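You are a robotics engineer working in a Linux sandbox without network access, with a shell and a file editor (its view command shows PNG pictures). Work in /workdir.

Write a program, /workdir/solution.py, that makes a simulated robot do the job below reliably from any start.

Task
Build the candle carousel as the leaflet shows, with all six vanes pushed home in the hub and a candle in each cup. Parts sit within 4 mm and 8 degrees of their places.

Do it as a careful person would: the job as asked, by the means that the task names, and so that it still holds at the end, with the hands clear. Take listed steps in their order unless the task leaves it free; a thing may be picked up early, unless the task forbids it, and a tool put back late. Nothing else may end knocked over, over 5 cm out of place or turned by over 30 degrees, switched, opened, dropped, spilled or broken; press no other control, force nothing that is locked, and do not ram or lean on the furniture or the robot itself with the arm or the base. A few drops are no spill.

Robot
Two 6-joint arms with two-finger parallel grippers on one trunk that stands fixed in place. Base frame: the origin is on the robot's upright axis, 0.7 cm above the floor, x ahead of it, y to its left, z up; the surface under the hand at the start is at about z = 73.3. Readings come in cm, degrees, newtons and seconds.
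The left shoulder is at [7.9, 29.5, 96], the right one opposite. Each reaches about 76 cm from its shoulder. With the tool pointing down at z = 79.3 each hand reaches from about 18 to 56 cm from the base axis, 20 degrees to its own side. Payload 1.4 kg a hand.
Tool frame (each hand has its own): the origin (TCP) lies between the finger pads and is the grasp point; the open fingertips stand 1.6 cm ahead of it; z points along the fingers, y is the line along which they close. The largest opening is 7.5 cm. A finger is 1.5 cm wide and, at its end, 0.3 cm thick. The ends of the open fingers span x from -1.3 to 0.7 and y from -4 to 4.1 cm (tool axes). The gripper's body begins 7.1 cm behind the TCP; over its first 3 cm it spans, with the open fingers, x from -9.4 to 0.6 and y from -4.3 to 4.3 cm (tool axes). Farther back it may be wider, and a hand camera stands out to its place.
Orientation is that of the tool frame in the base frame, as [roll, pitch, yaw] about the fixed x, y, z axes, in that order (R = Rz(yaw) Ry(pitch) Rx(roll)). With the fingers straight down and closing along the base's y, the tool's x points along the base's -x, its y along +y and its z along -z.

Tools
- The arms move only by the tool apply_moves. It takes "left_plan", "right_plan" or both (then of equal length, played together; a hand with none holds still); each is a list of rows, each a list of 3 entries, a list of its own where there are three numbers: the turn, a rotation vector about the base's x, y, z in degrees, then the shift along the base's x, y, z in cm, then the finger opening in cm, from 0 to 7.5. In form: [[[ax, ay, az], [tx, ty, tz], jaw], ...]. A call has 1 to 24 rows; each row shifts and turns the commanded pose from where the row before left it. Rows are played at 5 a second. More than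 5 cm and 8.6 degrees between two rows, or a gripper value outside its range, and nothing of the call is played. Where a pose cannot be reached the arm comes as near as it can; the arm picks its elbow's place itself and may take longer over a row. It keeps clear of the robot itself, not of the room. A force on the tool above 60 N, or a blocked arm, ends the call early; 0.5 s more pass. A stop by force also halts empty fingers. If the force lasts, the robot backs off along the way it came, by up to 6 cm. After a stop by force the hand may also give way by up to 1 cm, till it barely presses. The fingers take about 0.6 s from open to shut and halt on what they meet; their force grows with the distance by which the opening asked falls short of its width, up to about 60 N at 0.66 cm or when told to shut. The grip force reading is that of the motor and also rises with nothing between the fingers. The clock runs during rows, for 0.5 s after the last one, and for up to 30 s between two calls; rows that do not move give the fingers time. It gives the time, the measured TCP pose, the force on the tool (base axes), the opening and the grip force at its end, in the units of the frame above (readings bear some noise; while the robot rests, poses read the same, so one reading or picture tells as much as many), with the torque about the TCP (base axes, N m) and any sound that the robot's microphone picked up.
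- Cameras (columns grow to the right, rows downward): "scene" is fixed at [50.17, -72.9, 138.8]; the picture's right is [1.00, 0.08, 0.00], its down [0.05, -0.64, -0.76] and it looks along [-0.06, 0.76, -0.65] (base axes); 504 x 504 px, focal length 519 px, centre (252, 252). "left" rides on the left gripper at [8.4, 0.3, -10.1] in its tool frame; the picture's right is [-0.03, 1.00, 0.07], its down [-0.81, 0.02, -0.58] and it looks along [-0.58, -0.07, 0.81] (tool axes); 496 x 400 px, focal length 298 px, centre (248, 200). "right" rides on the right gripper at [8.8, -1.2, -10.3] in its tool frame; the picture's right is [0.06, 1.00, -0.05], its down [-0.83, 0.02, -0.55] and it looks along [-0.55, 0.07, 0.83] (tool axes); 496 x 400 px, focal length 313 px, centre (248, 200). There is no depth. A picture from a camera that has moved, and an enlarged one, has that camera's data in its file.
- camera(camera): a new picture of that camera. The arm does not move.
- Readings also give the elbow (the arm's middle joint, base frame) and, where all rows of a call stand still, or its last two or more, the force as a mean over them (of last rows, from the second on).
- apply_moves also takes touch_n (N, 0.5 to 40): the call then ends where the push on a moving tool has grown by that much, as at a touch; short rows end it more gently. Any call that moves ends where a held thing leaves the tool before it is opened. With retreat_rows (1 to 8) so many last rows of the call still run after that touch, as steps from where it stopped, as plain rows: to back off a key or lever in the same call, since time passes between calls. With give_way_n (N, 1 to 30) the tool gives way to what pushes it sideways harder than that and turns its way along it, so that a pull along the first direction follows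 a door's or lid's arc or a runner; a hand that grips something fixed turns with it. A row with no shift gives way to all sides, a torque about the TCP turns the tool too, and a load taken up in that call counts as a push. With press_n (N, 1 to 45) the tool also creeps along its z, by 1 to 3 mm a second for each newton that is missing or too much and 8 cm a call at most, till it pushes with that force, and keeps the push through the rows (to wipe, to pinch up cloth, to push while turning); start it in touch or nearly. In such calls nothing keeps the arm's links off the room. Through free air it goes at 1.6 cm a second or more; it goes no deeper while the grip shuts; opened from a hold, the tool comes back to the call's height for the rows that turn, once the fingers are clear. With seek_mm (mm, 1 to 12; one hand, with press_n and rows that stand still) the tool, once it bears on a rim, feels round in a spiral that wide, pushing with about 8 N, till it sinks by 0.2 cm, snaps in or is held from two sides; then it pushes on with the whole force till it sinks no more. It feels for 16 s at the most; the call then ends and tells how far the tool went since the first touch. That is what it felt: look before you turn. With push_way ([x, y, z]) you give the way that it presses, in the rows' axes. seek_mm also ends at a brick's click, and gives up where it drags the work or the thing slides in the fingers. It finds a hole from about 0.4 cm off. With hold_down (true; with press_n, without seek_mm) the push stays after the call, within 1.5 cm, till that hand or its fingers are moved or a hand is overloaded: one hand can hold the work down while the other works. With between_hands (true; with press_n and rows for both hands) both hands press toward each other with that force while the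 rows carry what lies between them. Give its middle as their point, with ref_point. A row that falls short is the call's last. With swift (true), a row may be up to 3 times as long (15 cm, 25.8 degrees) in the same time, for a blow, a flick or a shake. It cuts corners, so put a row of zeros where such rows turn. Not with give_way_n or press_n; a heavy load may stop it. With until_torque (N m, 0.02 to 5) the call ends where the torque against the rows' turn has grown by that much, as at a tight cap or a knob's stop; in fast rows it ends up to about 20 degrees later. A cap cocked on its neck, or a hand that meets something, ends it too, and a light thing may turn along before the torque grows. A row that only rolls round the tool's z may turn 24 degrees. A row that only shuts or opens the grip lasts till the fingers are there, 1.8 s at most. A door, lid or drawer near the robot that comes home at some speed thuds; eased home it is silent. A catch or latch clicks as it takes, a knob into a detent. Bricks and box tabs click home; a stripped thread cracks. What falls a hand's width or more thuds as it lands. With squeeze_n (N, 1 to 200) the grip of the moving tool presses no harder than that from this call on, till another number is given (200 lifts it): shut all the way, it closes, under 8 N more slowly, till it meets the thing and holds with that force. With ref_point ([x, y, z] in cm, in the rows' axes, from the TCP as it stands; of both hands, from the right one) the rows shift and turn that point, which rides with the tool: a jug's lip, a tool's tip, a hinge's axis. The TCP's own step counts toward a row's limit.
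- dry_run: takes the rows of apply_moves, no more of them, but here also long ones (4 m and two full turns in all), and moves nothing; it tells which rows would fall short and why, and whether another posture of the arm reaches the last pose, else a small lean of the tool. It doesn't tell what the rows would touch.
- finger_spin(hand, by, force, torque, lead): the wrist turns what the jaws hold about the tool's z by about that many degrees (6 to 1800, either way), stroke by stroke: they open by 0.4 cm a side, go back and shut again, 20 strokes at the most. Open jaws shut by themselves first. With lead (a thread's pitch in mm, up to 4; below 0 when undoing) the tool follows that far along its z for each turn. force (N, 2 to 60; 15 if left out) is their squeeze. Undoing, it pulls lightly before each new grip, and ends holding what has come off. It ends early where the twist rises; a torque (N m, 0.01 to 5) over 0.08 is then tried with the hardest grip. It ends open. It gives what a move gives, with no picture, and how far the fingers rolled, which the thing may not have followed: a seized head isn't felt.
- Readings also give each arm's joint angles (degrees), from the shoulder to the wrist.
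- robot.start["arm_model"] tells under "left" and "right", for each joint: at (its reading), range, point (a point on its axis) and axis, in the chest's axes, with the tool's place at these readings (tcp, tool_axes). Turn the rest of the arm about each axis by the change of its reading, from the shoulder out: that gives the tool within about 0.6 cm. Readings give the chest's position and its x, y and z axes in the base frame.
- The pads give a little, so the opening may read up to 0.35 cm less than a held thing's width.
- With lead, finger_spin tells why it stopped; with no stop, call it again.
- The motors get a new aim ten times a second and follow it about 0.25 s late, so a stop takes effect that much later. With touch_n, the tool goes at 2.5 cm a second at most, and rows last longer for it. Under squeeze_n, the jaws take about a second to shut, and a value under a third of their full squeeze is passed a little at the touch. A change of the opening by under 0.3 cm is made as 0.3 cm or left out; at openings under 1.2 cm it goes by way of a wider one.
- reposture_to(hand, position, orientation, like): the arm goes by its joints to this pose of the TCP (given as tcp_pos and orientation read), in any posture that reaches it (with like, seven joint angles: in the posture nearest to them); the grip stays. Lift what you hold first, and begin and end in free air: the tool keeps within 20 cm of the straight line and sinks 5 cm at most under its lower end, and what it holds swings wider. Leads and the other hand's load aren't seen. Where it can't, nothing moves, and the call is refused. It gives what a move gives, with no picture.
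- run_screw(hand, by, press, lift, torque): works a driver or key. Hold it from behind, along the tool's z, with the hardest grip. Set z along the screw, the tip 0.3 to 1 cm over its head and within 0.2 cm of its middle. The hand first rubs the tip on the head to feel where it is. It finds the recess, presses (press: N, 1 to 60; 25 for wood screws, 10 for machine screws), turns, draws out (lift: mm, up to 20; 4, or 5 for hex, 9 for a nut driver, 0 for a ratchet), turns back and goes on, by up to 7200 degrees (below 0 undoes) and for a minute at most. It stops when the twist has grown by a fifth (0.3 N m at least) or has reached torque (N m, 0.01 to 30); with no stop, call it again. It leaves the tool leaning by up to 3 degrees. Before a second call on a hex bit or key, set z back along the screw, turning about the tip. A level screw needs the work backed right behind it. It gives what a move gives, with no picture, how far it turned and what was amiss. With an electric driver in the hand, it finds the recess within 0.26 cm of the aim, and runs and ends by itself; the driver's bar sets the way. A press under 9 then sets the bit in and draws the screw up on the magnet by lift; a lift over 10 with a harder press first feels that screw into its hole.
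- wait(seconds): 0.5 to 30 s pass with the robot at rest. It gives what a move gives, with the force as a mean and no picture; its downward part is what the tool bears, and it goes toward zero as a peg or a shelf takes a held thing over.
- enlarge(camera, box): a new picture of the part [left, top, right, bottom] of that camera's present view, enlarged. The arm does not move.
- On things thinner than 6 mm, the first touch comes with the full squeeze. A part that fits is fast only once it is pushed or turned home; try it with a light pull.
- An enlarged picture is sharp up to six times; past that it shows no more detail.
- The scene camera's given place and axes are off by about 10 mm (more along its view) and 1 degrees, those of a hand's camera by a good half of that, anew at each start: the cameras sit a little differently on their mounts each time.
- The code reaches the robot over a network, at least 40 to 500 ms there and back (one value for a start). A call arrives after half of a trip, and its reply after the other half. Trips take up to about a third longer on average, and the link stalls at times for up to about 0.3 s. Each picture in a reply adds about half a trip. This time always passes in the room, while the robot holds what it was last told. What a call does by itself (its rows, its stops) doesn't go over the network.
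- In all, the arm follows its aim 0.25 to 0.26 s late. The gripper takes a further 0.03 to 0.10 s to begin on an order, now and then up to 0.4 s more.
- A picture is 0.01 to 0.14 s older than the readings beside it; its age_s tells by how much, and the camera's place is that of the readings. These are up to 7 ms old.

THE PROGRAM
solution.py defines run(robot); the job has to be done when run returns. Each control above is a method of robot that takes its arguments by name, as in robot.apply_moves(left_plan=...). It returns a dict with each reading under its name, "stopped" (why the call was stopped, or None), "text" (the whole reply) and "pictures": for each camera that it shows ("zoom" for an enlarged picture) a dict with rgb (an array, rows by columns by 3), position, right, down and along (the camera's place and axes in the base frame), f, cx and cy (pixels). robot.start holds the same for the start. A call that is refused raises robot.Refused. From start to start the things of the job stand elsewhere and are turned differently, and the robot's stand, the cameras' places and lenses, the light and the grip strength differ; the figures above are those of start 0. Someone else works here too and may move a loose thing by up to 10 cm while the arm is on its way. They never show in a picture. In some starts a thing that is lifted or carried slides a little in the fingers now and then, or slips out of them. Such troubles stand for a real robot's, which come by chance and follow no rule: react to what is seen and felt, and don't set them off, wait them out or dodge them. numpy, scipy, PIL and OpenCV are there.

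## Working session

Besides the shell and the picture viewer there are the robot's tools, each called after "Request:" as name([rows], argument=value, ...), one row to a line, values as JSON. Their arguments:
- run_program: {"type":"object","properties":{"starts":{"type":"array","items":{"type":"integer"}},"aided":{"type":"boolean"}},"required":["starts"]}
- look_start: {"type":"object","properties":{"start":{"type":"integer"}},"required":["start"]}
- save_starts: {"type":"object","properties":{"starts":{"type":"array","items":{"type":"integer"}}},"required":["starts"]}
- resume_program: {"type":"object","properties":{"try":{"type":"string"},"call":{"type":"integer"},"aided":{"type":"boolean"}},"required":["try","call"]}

Start 0 reads:
time_s: 0.0
left_tcp_pos: [32.69, 22.31, 98.2]
left_orientation: [179.5, 0.1, 179.7]
left_ft_force: [0.0, -0.2, 0.2]
left_ft_torque: [0.0, -0.02, 0.0]
left_grip_width: 7.49
left_grasp_force: 0.1
left_joint angles: [14.2, 10.5, 0.0, 92.5, 76.9, 90.5, 13.9]
left_elbow: [12.59, 28.3, 121.99]
right_tcp_pos: [29.04, -41.51, 95.56]
right_orientation: [-179.8, -1.0, 179.4]
right_ft_force: [0.3, -0.3, 0.7]
right_ft_torque: [0.01, 0.02, 0.03]
right_grip_width: 7.49
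right_grasp_force: 0.1
right_joint angles: [-22.5, 6.6, 0.0, 103.2, 71.0, 90.5, -21.9]
right_elbow: [10.7, -31.91, 122.19]
chest position: [0.0, 0.02, 96.01]
chest axes: [[1.0, -0.0001, 0.0], [0.0001, 1.0, 0.0], [0.0, 0.0, 1.0]]
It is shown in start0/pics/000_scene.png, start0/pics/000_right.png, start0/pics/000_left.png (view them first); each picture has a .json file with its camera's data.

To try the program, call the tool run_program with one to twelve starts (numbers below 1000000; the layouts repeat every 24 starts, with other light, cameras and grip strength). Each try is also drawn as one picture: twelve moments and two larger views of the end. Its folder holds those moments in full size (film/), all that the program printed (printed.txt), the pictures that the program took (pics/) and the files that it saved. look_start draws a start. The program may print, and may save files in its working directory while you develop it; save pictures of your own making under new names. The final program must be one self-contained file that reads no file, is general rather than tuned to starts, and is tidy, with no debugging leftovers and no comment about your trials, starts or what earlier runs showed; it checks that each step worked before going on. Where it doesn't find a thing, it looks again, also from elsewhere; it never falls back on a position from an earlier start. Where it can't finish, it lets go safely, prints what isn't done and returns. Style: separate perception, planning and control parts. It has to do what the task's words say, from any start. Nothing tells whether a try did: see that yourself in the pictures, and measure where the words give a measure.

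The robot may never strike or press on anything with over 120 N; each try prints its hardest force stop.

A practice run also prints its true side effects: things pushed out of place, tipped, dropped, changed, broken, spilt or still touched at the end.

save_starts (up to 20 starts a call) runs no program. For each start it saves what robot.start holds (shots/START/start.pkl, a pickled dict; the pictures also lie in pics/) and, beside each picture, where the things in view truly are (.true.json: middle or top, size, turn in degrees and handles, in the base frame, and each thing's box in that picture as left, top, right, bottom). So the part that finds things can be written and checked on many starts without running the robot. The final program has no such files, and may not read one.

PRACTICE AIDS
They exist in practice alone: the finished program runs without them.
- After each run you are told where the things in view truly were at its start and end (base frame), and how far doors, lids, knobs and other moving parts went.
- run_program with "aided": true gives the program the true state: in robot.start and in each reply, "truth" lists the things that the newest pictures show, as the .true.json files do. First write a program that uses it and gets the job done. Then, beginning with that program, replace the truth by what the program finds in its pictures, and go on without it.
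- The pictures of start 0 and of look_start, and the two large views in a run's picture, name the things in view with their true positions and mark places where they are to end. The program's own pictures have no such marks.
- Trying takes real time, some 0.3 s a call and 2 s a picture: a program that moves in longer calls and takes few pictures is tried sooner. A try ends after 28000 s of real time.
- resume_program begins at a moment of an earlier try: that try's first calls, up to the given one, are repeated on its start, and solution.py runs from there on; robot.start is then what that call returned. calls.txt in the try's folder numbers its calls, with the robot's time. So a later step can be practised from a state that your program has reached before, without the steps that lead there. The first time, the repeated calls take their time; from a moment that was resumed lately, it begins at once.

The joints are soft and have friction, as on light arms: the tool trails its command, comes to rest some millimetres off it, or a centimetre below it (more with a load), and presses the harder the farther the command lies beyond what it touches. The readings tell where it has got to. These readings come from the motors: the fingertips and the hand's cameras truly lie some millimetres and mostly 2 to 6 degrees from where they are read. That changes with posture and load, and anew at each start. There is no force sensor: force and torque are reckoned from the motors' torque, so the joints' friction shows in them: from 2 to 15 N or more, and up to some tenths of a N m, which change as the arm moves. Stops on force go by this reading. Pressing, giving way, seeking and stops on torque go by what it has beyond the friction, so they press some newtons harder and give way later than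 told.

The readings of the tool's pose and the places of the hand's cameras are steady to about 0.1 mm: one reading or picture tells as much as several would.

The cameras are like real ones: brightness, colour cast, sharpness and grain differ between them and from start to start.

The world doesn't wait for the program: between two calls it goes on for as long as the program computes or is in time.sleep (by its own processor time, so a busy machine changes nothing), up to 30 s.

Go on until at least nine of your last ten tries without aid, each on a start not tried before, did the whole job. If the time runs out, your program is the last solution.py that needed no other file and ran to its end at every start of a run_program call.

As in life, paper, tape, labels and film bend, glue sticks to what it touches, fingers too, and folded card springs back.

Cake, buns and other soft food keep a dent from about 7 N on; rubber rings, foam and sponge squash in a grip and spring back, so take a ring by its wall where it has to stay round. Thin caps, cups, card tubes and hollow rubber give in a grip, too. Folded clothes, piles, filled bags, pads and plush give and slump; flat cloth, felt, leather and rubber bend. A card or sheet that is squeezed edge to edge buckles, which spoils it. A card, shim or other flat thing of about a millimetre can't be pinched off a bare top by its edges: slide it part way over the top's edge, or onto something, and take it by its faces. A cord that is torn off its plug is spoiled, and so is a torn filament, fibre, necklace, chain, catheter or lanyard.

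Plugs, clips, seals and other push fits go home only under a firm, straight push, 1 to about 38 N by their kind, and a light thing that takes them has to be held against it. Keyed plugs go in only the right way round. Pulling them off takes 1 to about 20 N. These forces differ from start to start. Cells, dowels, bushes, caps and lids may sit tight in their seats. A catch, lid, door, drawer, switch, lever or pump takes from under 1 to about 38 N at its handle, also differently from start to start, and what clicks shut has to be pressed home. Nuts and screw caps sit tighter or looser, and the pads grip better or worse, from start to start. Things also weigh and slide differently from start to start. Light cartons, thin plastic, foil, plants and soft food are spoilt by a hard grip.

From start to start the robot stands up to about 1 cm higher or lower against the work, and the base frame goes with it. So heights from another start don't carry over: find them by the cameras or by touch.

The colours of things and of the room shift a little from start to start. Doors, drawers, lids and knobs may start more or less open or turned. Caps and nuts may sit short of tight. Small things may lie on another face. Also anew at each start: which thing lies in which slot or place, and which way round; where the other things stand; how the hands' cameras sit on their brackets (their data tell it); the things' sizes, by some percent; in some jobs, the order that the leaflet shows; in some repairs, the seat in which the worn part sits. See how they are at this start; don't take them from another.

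```bash
cd /workdir && ls -laR . | head -50 && for f in start0/pics/*.json; do echo $f; cat $f; echo; done; nproc; free -g; python3 -V
```

```text
.:
total 16
drwxr-xr-x  4 agent agent 4096 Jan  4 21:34 .
drwxr-xr-x 22 root  root  4096 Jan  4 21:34 ..
drwxr-xr-x  2 agent agent 4096 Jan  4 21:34 pics
drwxr-xr-x  3 agent agent 4096 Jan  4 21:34 start0

./pics:
total 8
drwxr-xr-x 2 agent agent 4096 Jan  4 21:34 .
drwxr-xr-x 4 agent agent 4096 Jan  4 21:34 ..

./start0:
total 12
drwxr-xr-x 3 agent agent 4096 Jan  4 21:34 .
drwxr-xr-x 4 agent agent 4096 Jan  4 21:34 ..
drwxr-xr-x 2 agent agent 4096 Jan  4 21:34 pics

./start0/pics:
total 916
drwxr-xr-x 2 agent agent   4096 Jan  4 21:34 .
drwxr-xr-x 3 agent agent   4096 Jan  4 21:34 ..
-rw-r--r-- 1 agent agent    196 Jan  1  1970 000_left.json
-rw-r--r-- 1 agent agent 246830 Jan  1  1970 000_left.png
-rw-r--r-- 1 agent agent    196 Jan  1  1970 000_right.json
-rw-r--r-- 1 agent agent 260860 Jan  1  1970 000_right.png
-rw-r--r-- 1 agent agent    194 Jan  1  1970 000_scene.json
-rw-r--r-- 1 agent agent 402794 Jan  1  1970 000_scene.png
start0/pics/000_left.json
{"position": [24.23, 22.59, 108.4], "right": [0.0316, 0.9974, -0.0639], "down": [0.8103, 0.0119, 0.5859], "along": [0.5851, -0.0703, -0.8078], "f": 297.5, "cx": 248.0, "cy": 200.0, "age_s": 0.035}
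start0/pics/000_right.json
{"position": [20.41, -42.53, 106.06], "right": [-0.0448, 0.9978, 0.0493], "down": [0.8407, 0.0111, 0.5413], "along": [0.5396, 0.0657, -0.8394], "f": 312.8, "cx": 248.0, "cy": 200.0, "age_s": 0.05}
start0/pics/000_scene.json
{"position": [50.17, -72.9, 138.8], "right": [0.9967, 0.0807, 0.0], "down": [0.0521, -0.6436, -0.7636], "along": [-0.0616, 0.7611, -0.6457], "f": 519.4, "cx": 252.0, "cy": 252.0, "age_s": 0.127}
2
               total        used        free      shared  buff/cache   available
Mem:               3           0           3           0           0           3
Swap:              0           0           0
Python 3.13.15
```

View /workdir/start0/pics/000_scene.png

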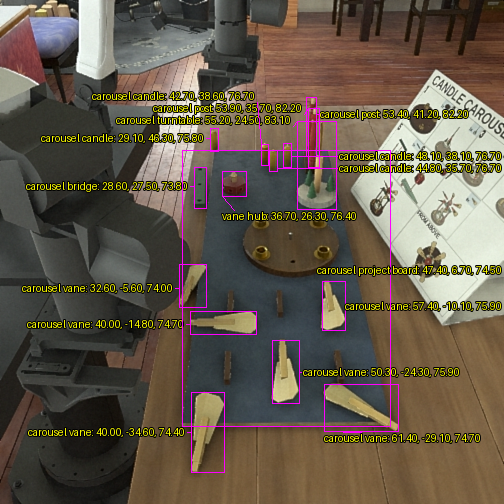

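View /workdir/start0/pics/000_right.png

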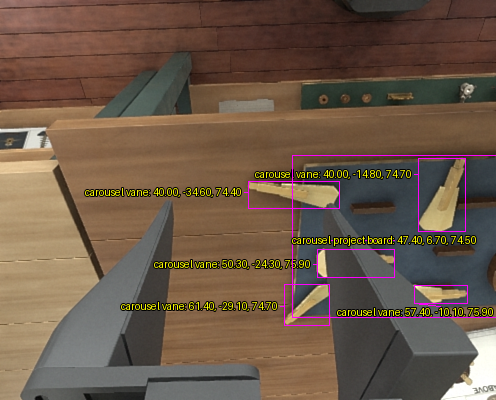

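View /workdir/start0/pics/000_left.png

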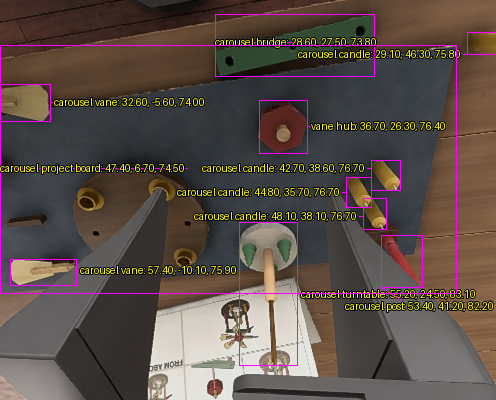

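Request:
save_starts(starts=[0,1,2,3,4,5,6,7,8,9,10,11])

```text
shots/0: start.pkl, pics/000_scene.true.json, pics/000_right.true.json, pics/000_left.true.json
shots/1: start.pkl, pics/000_scene.true.json, pics/000_right.true.json, pics/000_left.true.json
shots/2: start.pkl, pics/000_scene.true.json, pics/000_right.true.json, pics/000_left.true.json
shots/3: start.pkl, pics/000_scene.true.json, pics/000_right.true.json, pics/000_left.true.json
shots/4: start.pkl, pics/000_scene.true.json, pics/000_right.true.json, pics/000_left.true.json
shots/5: start.pkl, pics/000_scene.true.json, pics/000_right.true.json, pics/000_left.true.json
shots/6: start.pkl, pics/000_scene.true.json, pics/000_right.true.json, pics/000_left.true.json
shots/7: start.pkl, pics/000_scene.true.json, pics/000_right.true.json, pics/000_left.true.json
shots/8: start.pkl, pics/000_scene.true.json, pics/000_right.true.json, pics/000_left.true.json
shots/9: start.pkl, pics/000_scene.true.json, pics/000_right.true.json, pics/000_left.true.json
shots/10: start.pkl, pics/000_scene.true.json, pics/000_right.true.json, pics/000_left.true.json
shots/11: start.pkl, pics/000_scene.true.json, pics/000_right.true.json, pics/000_left.true.json
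```

Request:
look_start(start=1)

```text
time_s: 0.0
left_tcp_pos: [24.6, 48.69, 96.61]
left_orientation: [179.9, -0.4, -179.3]
left_ft_force: [-0.6, 0.3, -0.5]
left_ft_torque: [-0.01, -0.02, -0.01]
left_grip_width: 7.49
left_grasp_force: 0.0
left_joint angles: [-39.0, 5.8, 0.0, 101.8, 72.8, 90.3, -38.3]
left_elbow: [9.6, 32.9, 122.28]
right_tcp_pos: [27.7, -43.95, 99.32]
right_orientation: [-179.6, -0.7, 179.4]
right_ft_force: [0.5, -0.3, -0.6]
right_ft_torque: [0.02, 0.03, 0.02]
right_grip_width: 7.49
right_grasp_force: 0.0
right_joint angles: [-27.9, 5.7, 0.0, 95.8, 79.0, 90.7, -27.2]
right_elbow: [10.11, -32.09, 122.31]
chest position: [0.0, -0.02, 96.01]
chest axes: [[1.0, 0.0005, 0.0], [-0.0005, 1.0, 0.0], [0.0, 0.0, 1.0]]
pictures: runs/002_start1/pics/000_scene.png, runs/002_start1/pics/000_right.png, runs/002_start1/pics/000_left.png
```

```bash
cd /workdir && ls -R shots/0 runs | head -40; cat shots/0/pics/000_scene.true.json; python3 -c "
import pickle
d=pickle.load(open('shots/0/start.pkl','rb'))
for k,v in d.items():
    if k=='pictures':
        for c,p in v.items(): print(c,{a:(b.shape if hasattr(b,'shape') else b) for a,b in p.items()})
    else: print(k,':',v)
"; pip list 2>/dev/null
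```

```text
runs:
002_start1

runs/002_start1:
pics

runs/002_start1/pics:
000_left.json
000_left.png
000_right.json
000_right.png
000_scene.json
000_scene.png

shots/0:
pics
start.pkl

shots/0/pics:
000_left.json
000_left.png
000_left.true.json
000_right.json
000_right.png
000_right.true.json
000_scene.json
000_scene.png
000_scene.true.json
{"time_s": 0.0, "things": [{"name": "carousel turntable", "centre": [55.2, 24.5, 83.1], "size": [8.5, 8.5, 18.0], "yaw": -83.0, "tilt": 0, "foot_top_z": [74.1, 92.1], "box": [297, 121, 336, 209]}, {"name": "carousel post", "centre": [53.4, 41.2, 82.2], "size": [1.6, 1.6, 15.5], "yaw": 11.0, "tilt": 0, "foot_top_z": [74.4, 89.9], "box": [306, 97, 316, 156]}, {"name": "carousel post", "centre": [53.9, 35.7, 82.2], "size": [1.6, 1.6, 15.5], "yaw": -108.0, "tilt": 0, "foot_top_z": [74.4, 89.9], "box": [308, 108, 319, 167]}, {"name": "carousel bridge", "centre": [28.6, 27.5, 73.8], "size": [15.9, 2.4, 1.1], "yaw": 99.0, "tilt": 0, "foot_top_z": [73.3, 74.4], "box": [194, 167, 206, 208]}, {"name": "vane hub", "centre": [36.7, 26.3, 76.4], "size": [4.8, 5.6, 4.5], "yaw": 78.0, "tilt": 0, "foot_top_z": [74.1, 78.6], "box": [222, 171, 246, 196]}, {"name": "carousel vane", "centre": [32.6, -5.6, 74.0], "size": [10.8, 3.7, 2.1], "yaw": 84.0, "tilt": 47, "foot_top_z": [71.9, 76.1], "box": [179, 264, 206, 307]}, {"name": "carousel vane", "centre": [40.0, -14.8, 74.7], "size": [10.8, 3.7, 2.1], "yaw": 5.0, "tilt": 14, "foot_top_z": [73.2, 76.1], "box": [190, 311, 256, 334]}, {"name": "carousel vane", "centre": [57.4, -10.1, 75.9], "size": [10.8, 3.7, 2.1], "yaw": -85.0, "tilt": 0, "foot_top_z": [74.8, 76.9], "box": [322, 281, 345, 330]}, {"name": "carousel vane", "centre": [40.0, -34.6, 74.4], "size": [10.8, 3.7, 2.1], "yaw": 87.0, "tilt": 13, "foot_top_z":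 [72.3, 76.6], "box": [191, 392, 224, 472]}, {"name": "carousel vane", "centre": [50.3, -24.3, 75.9], "size": [10.8, 3.7, 2.1], "yaw": -85.0, "tilt": 0, "foot_top_z": [74.8, 76.9], "box": [272, 340, 299, 403]}, {"name": "carousel vane", "centre": [61.4, -29.1, 74.7], "size": [10.8, 3.7, 2.1], "yaw": 148.0, "tilt": 14, "foot_top_z": [73.2, 76.1], "box": [324, 384, 398, 431]}, {"name": "carousel candle", "centre": [48.1, 38.1, 76.7], "size": [1.7, 1.7, 5.1], "yaw": 125.0, "tilt": 0, "foot_top_z": [74.1, 79.2], "box": [283, 143, 291, 167]}, {"name": "carousel candle", "centre": [42.7, 38.6, 76.7], "size": [1.7, 1.7, 5.1], "yaw": -53.0, "tilt": 0, "foot_top_z": [74.1, 79.2], "box": [261, 144, 268, 165]}, {"name": "carousel candle", "centre": [29.1, 46.3, 75.8], "size": [1.7, 1.7, 5.1], "yaw": 71.0, "tilt": 0, "foot_top_z": [73.3, 78.4], "box": [210, 128, 218, 151]}, {"name": "carousel candle", "centre": [44.8, 35.7, 76.7], "size": [1.7, 1.7, 5.1], "yaw": -78.0, "tilt": 0, "foot_top_z": [74.1, 79.2], "box": [269, 150, 277, 171]}, {"name": "carousel project board", "centre": [47.4, 6.7, 74.5], "size": [77.8, 28.7, 2.4], "yaw": -85.0, "tilt": 0, "foot_top_z": [73.3, 75.7], "box": [182, 150, 390, 426]}]}stopped : None
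text : time_s: 0.0
left_tcp_pos: [32.69, 22.31, 98.2]
left_orientation: [179.5, 0.1, 179.7]
left_ft_force: [0.0, -0.2, 0.2]
left_ft_torque: [0.0, -0.02, 0.0]
left_grip_width: 7.49
left_grasp_force: 0.1
left_joint angles: [14.2, 10.5, 0.0, 92.5, 76.9, 90.5, 13.9]
left_elbow: [12.59, 28.3, 121.99]
right_tcp_pos: [29.04, -41.51, 95.56]
right_orientation: [-179.8, -1.0, 179.4]
right_ft_force: [0.3, -0.3, 0.7]
right_ft_torque: [0.01, 0.02, 0.03]
right_grip_width: 7.49
right_grasp_force: 0.1
right_joint angles: [-22.5, 6.6, 0.0, 103.2, 71.0, 90.5, -21.9]
right_elbow: [10.7, -31.91, 122.19]
chest position: [0.0, 0.02, 96.01]
chest axes: [[1.0, -0.0001, 0.0], [0.0001, 1.0, 0.0], [0.0, 0.0, 1.0]]
time_s : 0.0
left_tcp_pos : [32.69, 22.31, 98.2]
left_orientation : [179.5, 0.1, 179.7]
left_ft_force : [0.0, -0.2, 0.2]
left_ft_torque : [0.0, -0.02, 0.0]
left_grip_width : 7.49
left_grasp_force : 0.1
left_joint angles : [14.2, 10.5, 0.0, 92.5, 76.9, 90.5, 13.9]
left_elbow : [12.59, 28.3, 121.99]
right_tcp_pos : [29.04, -41.51, 95.56]
right_orientation : [-179.8, -1.0, 179.4]
right_ft_force : [0.3, -0.3, 0.7]
right_ft_torque : [0.01, 0.02, 0.03]
right_grip_width : 7.49
right_grasp_force : 0.1
right_joint angles : [-22.5, 6.6, 0.0, 103.2, 71.0, 90.5, -21.9]
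right_elbow : [10.7, -31.91, 122.19]
chest position : [0.0, 0.02, 96.01]
chest axes : [[1.0, -0.0001, 0.0], [0.0001, 1.0, 0.0], [0.0, 0.0, 1.0]]
scene {'position': (3,), 'right': (3,), 'down': (3,), 'along': (3,), 'f': 519.4, 'cx': 252.0, 'cy': 252.0, 'age_s': 0.127, 'rgb': (504, 504, 3)}
right {'position': (3,), 'right': (3,), 'down': (3,), 'along': (3,), 'f': 312.8, 'cx': 248.0, 'cy': 200.0, 'age_s': 0.05, 'rgb': (400, 496, 3)}
left {'position': (3,), 'right': (3,), 'down': (3,), 'along': (3,), 'f': 297.5, 'cx': 248.0, 'cy': 200.0, 'age_s': 0.035, 'rgb': (400, 496, 3)}
arm_model : {'left': {'at': [14.18, 10.53, 0.0, 92.54, 76.95, 90.48, 13.85], 'range': [[-148.0, 173.0], [-88.0, 118.0], [0.0, 0.0], [2.0, 175.0], [-88.0, 88.0], [2.0, 178.0], [-118.0, 118.0]], 'point': [[6.0, 30.0, -4.09], [7.94, 29.51, 0.0], [7.94, 29.51, 0.0], [12.62, 28.32, 25.96], [37.07, 22.14, 26.26], [40.9, 21.18, 18.86], [37.07, 22.18, 15.33]], 'axis': [[0.0, 0.0, -1.0], [0.245, 0.9695, 0.0], [0.0, 0.0, 0.0], [0.245, 0.9695, 0.0], [0.245, 0.9695, 0.0], [0.9695, -0.245, -0.0004], [-0.0017, -0.0083, 1.0]], 'slides': [False, False, False, False, False, False, False], 'tcp': [32.7, 22.31, 2.22], 'tool_axes': [[-1.0, 0.0058, -0.0016], [0.0058, 1.0, 0.0083], [0.0017, 0.0083, -1.0]]}, 'right': {'at': [-22.51, 6.63, 0.0, 103.24, 70.98, 90.53, -21.9], 'range': [[-148.0, 173.0], [-88.0, 118.0], [0.0, 0.0], [2.0, 175.0], [-88.0, 88.0], [2.0, 178.0], [-118.0, 118.0]], 'point': [[6.0, -30.0, -4.09], [7.85, -30.76, 0.0], [7.85, -30.76, 0.0], [10.67, -31.93, 26.22], [33.84, -41.54, 23.54], [37.38, -43.01, 16.08], [33.67, -41.51, 12.61]], 'axis': [[0.0, 0.0, 1.0], [0.3829, 0.9238, 0.0], [0.0, 0.0, 0.0], [0.3829, 0.9238, 0.0], [0.3829, 0.9238, 0.0], [-0.9237, 0.3829, 0.0149], [-0.0173, -0.0028, -0.9998]], 'slides':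 [False, False, False, False, False, False, False], 'tcp': [29.05, -41.5, -0.42], 'tool_axes': [[-0.9998, 0.0107, 0.0173], [0.0106, 0.9999, -0.003], [-0.0173, -0.0028, -0.9998]]}}
```

View /workdir/runs/002_start1/pics/000_scene.png

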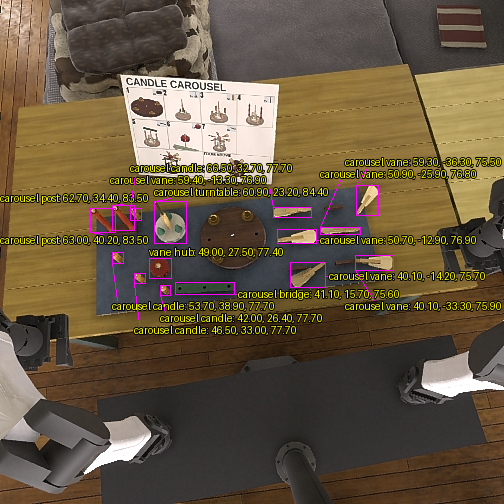

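Request:
save_starts(starts=[12,13,14,15,16,17,18,19,20,21,22,23])

```text
shots/12: start.pkl, pics/000_scene.true.json, pics/000_right.true.json, pics/000_left.true.json
shots/13: start.pkl, pics/000_scene.true.json, pics/000_right.true.json, pics/000_left.true.json
shots/14: start.pkl, pics/000_scene.true.json, pics/000_right.true.json, pics/000_left.true.json
shots/15: start.pkl, pics/000_scene.true.json, pics/000_right.true.json, pics/000_left.true.json
shots/16: start.pkl, pics/000_scene.true.json, pics/000_right.true.json, pics/000_left.true.json
shots/17: start.pkl, pics/000_scene.true.json, pics/000_right.true.json, pics/000_left.true.json
shots/18: start.pkl, pics/000_scene.true.json, pics/000_right.true.json, pics/000_left.true.json
shots/19: start.pkl, pics/000_scene.true.json, pics/000_right.true.json, pics/000_left.true.json
shots/20: start.pkl, pics/000_scene.true.json, pics/000_right.true.json, pics/000_left.true.json
shots/21: start.pkl, pics/000_scene.true.json, pics/000_right.true.json, pics/000_left.true.json
shots/22: start.pkl, pics/000_scene.true.json, pics/000_right.true.json, pics/000_left.true.json
shots/23: start.pkl, pics/000_scene.true.json, pics/000_right.true.json, pics/000_left.true.json
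```

View /workdir/v/a.png

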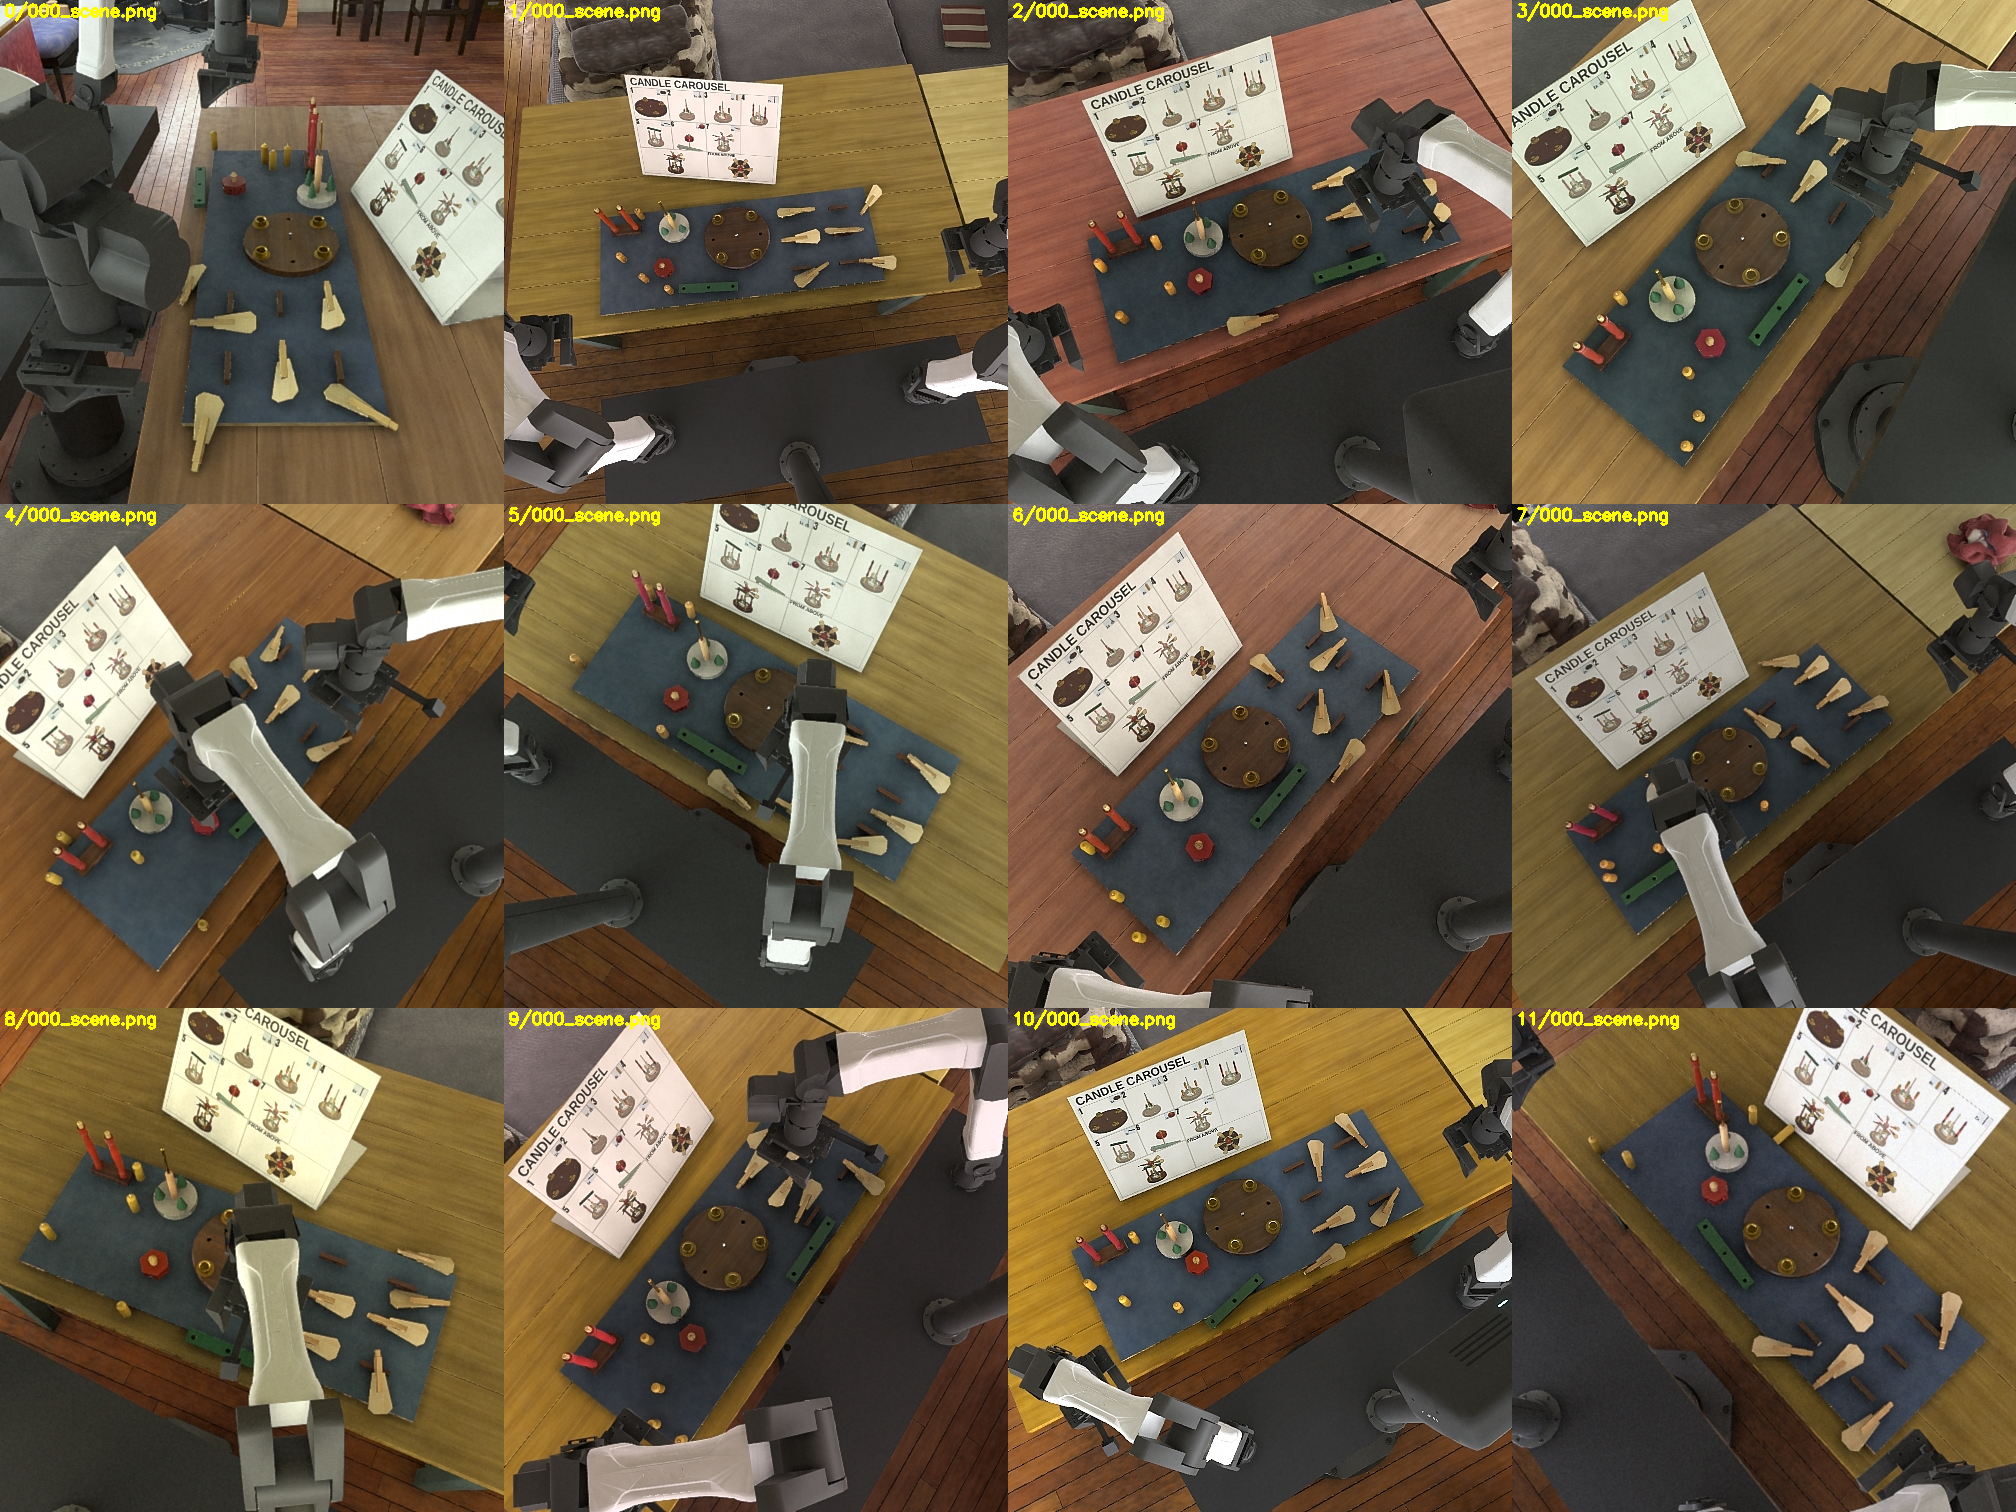

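```bash
cd /workdir && python3 tools/mont.py v/a.png 4 1 $(for i in 12 13 14 15 16 17 18 19 20 21 22 23; do echo shots/$i/pics/000_scene.png; done)
cat > solution.py <<'E'
import numpy as np, cv2, pickle
def run(robot):
    print(robot.start.keys())
    print(robot.start.get('truth'))
    print([a for a in dir(robot) if not a.startswith('_')])
    boxes={'l1':[118,70,200,152],'l2':[198,70,280,152],'l3':[125,115,205,195],'l4':[195,115,275,195],'base':[192,195,274,277],'left':[85,195,195,305],'hub':[130,245,190,305],'vanes':[265,185,345,265],'vanes2':[315,175,405,285],'br':[170,255,240,325]}
    for k,b in boxes.items():
        r=robot.enlarge(camera='scene',box=b)
        p=r['pictures']['zoom']
        print(k,{a:(v.shape if a=='rgb' else v) for a,v in p.items()})
    print(r['text'], r.keys())
E
```

```text
(no output)
```

View /workdir/v/a.png

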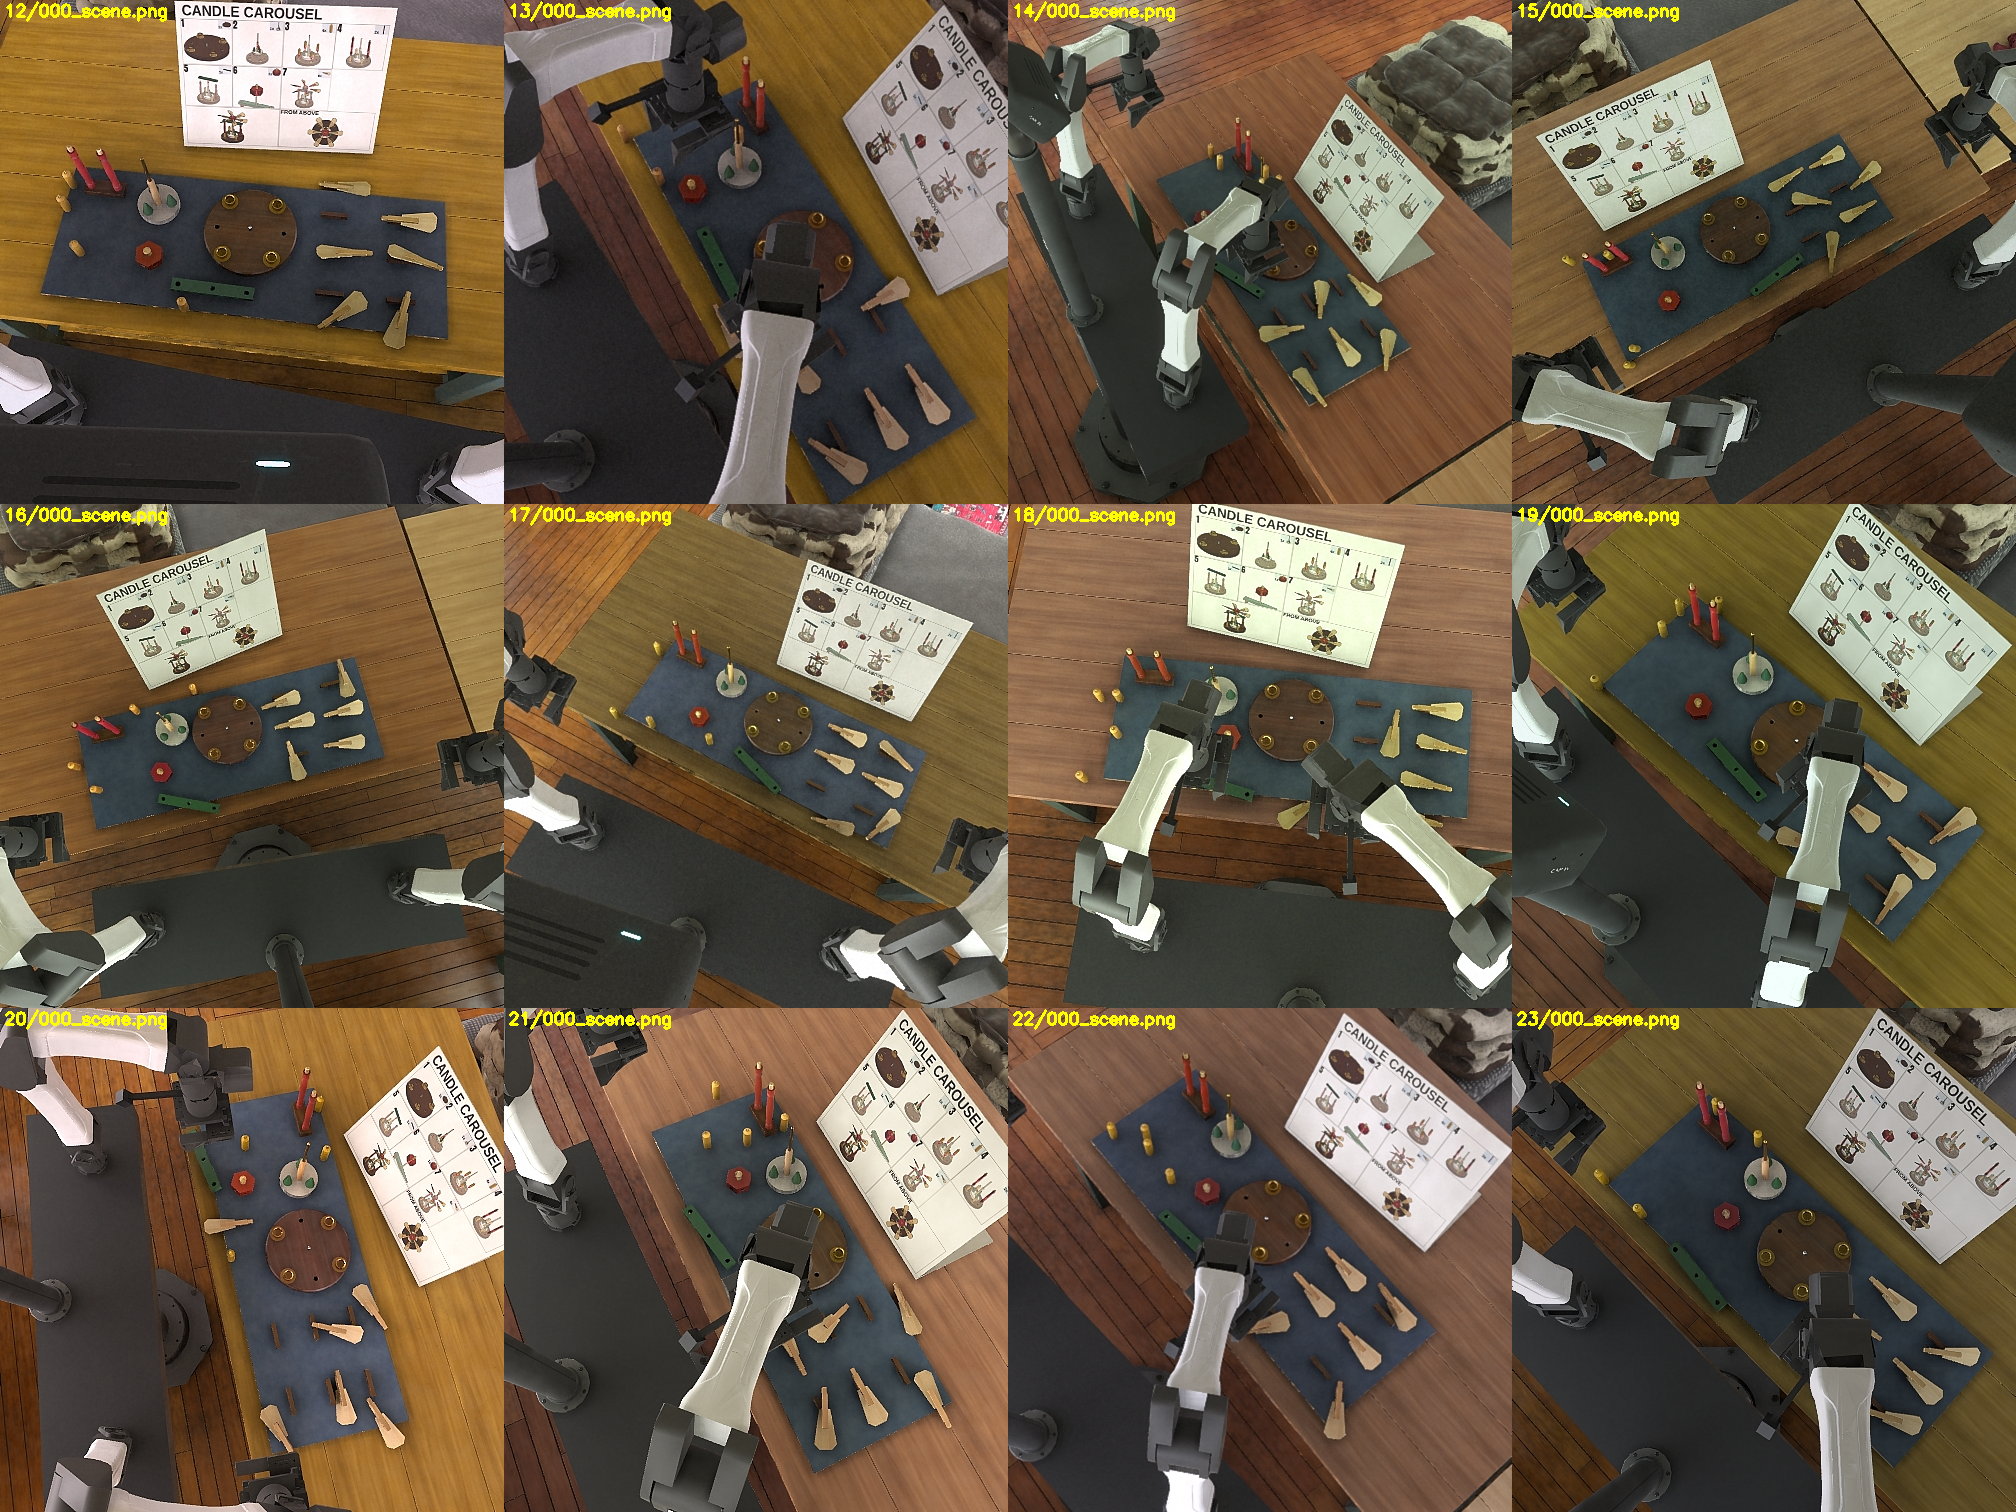

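Request:
run_program(starts=[1], aided=true)

```text
start 1: the program ran to its end; ended at 3 s after 10 calls; force stops 0; side effects: none; picture: runs/004_start1/film.png
truly, at the start (base frame, cm): carousel turntable middle [60.9, 23.2, 84.4], turned 29.0 degrees; carousel post middle [63.0, 40.2, 83.5], turned 161.0 degrees; carousel post middle [62.7, 34.4, 83.5], turned 178.0 degrees; carousel bridge middle [41.1, 15.7, 75.6], turned 82.0 degrees; vane hub middle [49.0, 27.5, 77.4], turned -74.0 degrees; carousel vane middle [40.1, -14.2, 75.7], turned 113.0 degrees; carousel vane middle [50.7, -12.9, 76.9], turned -93.0 degrees; carousel vane middle [59.4, -13.3, 76.9], turned 87.0 degrees; carousel vane middle [40.1, -33.3, 75.9], turned -101.0 degrees; carousel vane middle [50.9, -25.9, 76.8], turned 81.0 degrees; carousel vane middle [59.3, -36.3, 75.5], turned -45.0 degrees; carousel candle middle [53.7, 38.9, 77.7], turned -66.0 degrees; carousel candle middle [42.0, 26.4, 77.7], turned 1.0 degrees; carousel candle middle [46.5, 33.0, 77.7], turned 36.0 degrees; carousel candle middle [66.5, 32.7, 77.7], turned -178.0 degrees
truly, at the end (base frame, cm): carousel turntable middle [60.9, 23.2, 84.4], turned 29.0 degrees; carousel post middle [63.0, 40.2, 83.5], turned 161.0 degrees; carousel post middle [62.7, 34.4, 83.5], turned 178.0 degrees; carousel bridge middle [41.1, 15.7, 75.6], turned 82.0 degrees; vane hub middle [49.0, 27.5, 77.4], turned -74.0 degrees; carousel vane middle [40.1, -14.2, 75.7], turned 113.0 degrees; carousel vane middle [50.7, -12.9, 76.9], turned -93.0 degrees; carousel vane middle [59.4, -13.3, 76.9], turned 87.0 degrees; carousel vane middle [40.1, -33.3, 75.9], turned -101.0 degrees; carousel vane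 middle [50.9, -25.9, 76.8], turned 81.0 degrees; carousel vane middle [59.3, -36.3, 75.5], turned -45.0 degrees; carousel candle middle [53.7, 38.9, 77.7], turned -66.0 degrees; carousel candle middle [42.0, 26.4, 77.7], turned 1.0 degrees; carousel candle middle [46.5, 33.0, 77.7], turned 36.0 degrees; carousel candle middle [66.5, 32.7, 77.7], turned -178.0 degrees
2 {'position': array([ 14.76,   5.31, 183.47]), 'right': array([-0.1808, -0.9835,  0.    ]), 'down': array([-0.9401,  0.1728, -0.2939]), 'along': array([ 0.2891, -0.0531, -0.9558]), 'f': 2376.4, 'cx': 331.9, 'cy': 1118.6, 'age_s': 0.034, 'rgb': (504, 504, 3)}
l3 {'position': array([ 14.76,   5.31, 183.47]), 'right': array([-0.1808, -0.9835,  0.    ]), 'down': array([-0.9401,  0.1728, -0.2939]), 'along': array([ 0.2891, -0.0531, -0.9558]), 'f': 2435.9, 'cx': 800.1, 'cy': 863.1, 'age_s': 0.023, 'rgb': (504, 504, 3)}
l4 {'position': array([ 14.76,   5.31, 183.47]), 'right': array([-0.1808, -0.9835,  0.    ]), 'down': array([-0.9401,  0.1728, -0.2939]), 'along': array([ 0.2891, -0.0531, -0.9558]), 'f': 2435.9, 'cx': 359.1, 'cy': 863.1, 'age_s': 0.046, 'rgb': (504, 504, 3)}
base {'position': array([ 14.76,   5.31, 183.47]), 'right': array([-0.1808, -0.9835,  0.    ]), 'down': array([-0.9401,  0.1728, -0.2939]), 'along': array([ 0.2891, -0.0531, -0.9558]), 'f': 2376.4, 'cx': 368.8, 'cy': 350.3, 'age_s': 0.048, 'rgb': (504, 504, 3)}
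left {'position': array([ 14.76,   5.31, 183.47]), 'right': array([-0.1808, -0.9835,  0.    ]), 'down': array([-0.9401,  0.1728, -0.2939]), 'along': array([ 0.2891, -0.0531, -0.9558]), 'f': 1771.5, 'cx': 765.2, 'cy': 261.2, 'age_s': 0.037, 'rgb': (504, 504, 3)}
hub {'position': array([ 14.76,   5.31, 183.47]), 'right': array([-0.1808, -0.9835,  0.    ]), 'down': array([-0.9401,  0.1728, -0.2939]), 'along': array([ 0.2891, -0.0531, -0.9558]), 'f': 3247.8, 'cx': 1024.8, 'cy': 58.8, 'age_s': 0.032, 'rgb': (504, 504, 3)}
vanes {'position': array([ 14.76,   5.31, 183.47]), 'right': array([-0.1808, -0.9835,  0.    ]), 'down': array([-0.9401,  0.1728, -0.2939]), 'along': array([ 0.2891, -0.0531, -0.9558]), 'f': 2435.9, 'cx': -81.9, 'cy': 422.1, 'age_s': 0.031, 'rgb': (504, 504, 3)}
vanes2 {'position': array([ 14.76,   5.31, 183.47]), 'right': array([-0.1808, -0.9835,  0.    ]), 'down': array([-0.9401,  0.1728, -0.2939]), 'along': array([ 0.2891, -0.0531, -0.9558]), 'f': 1771.5, 'cx': -242.8, 'cy': 352.8, 'age_s': 0.047, 'rgb': (504, 504, 3)}
br {'position': array([ 14.76,   5.31, 183.47]), 'right': array([-0.1808, -0.9835,  0.    ]), 'down': array([-0.9401,  0.1728, -0.2939]), 'along': array([ 0.2891, -0.0531, -0.9558]), 'f': 2783.8, 'cx': 590.4, 'cy': -21.6, 'age_s': 0.036, 'rgb': (504, 504, 3)}
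7.20 times; it has an f, cx and cy of its own dict_keys(['stopped', 'text', '7.20 times; it has an f, cx and cy of its own', 'truth', 'pictures'])
```

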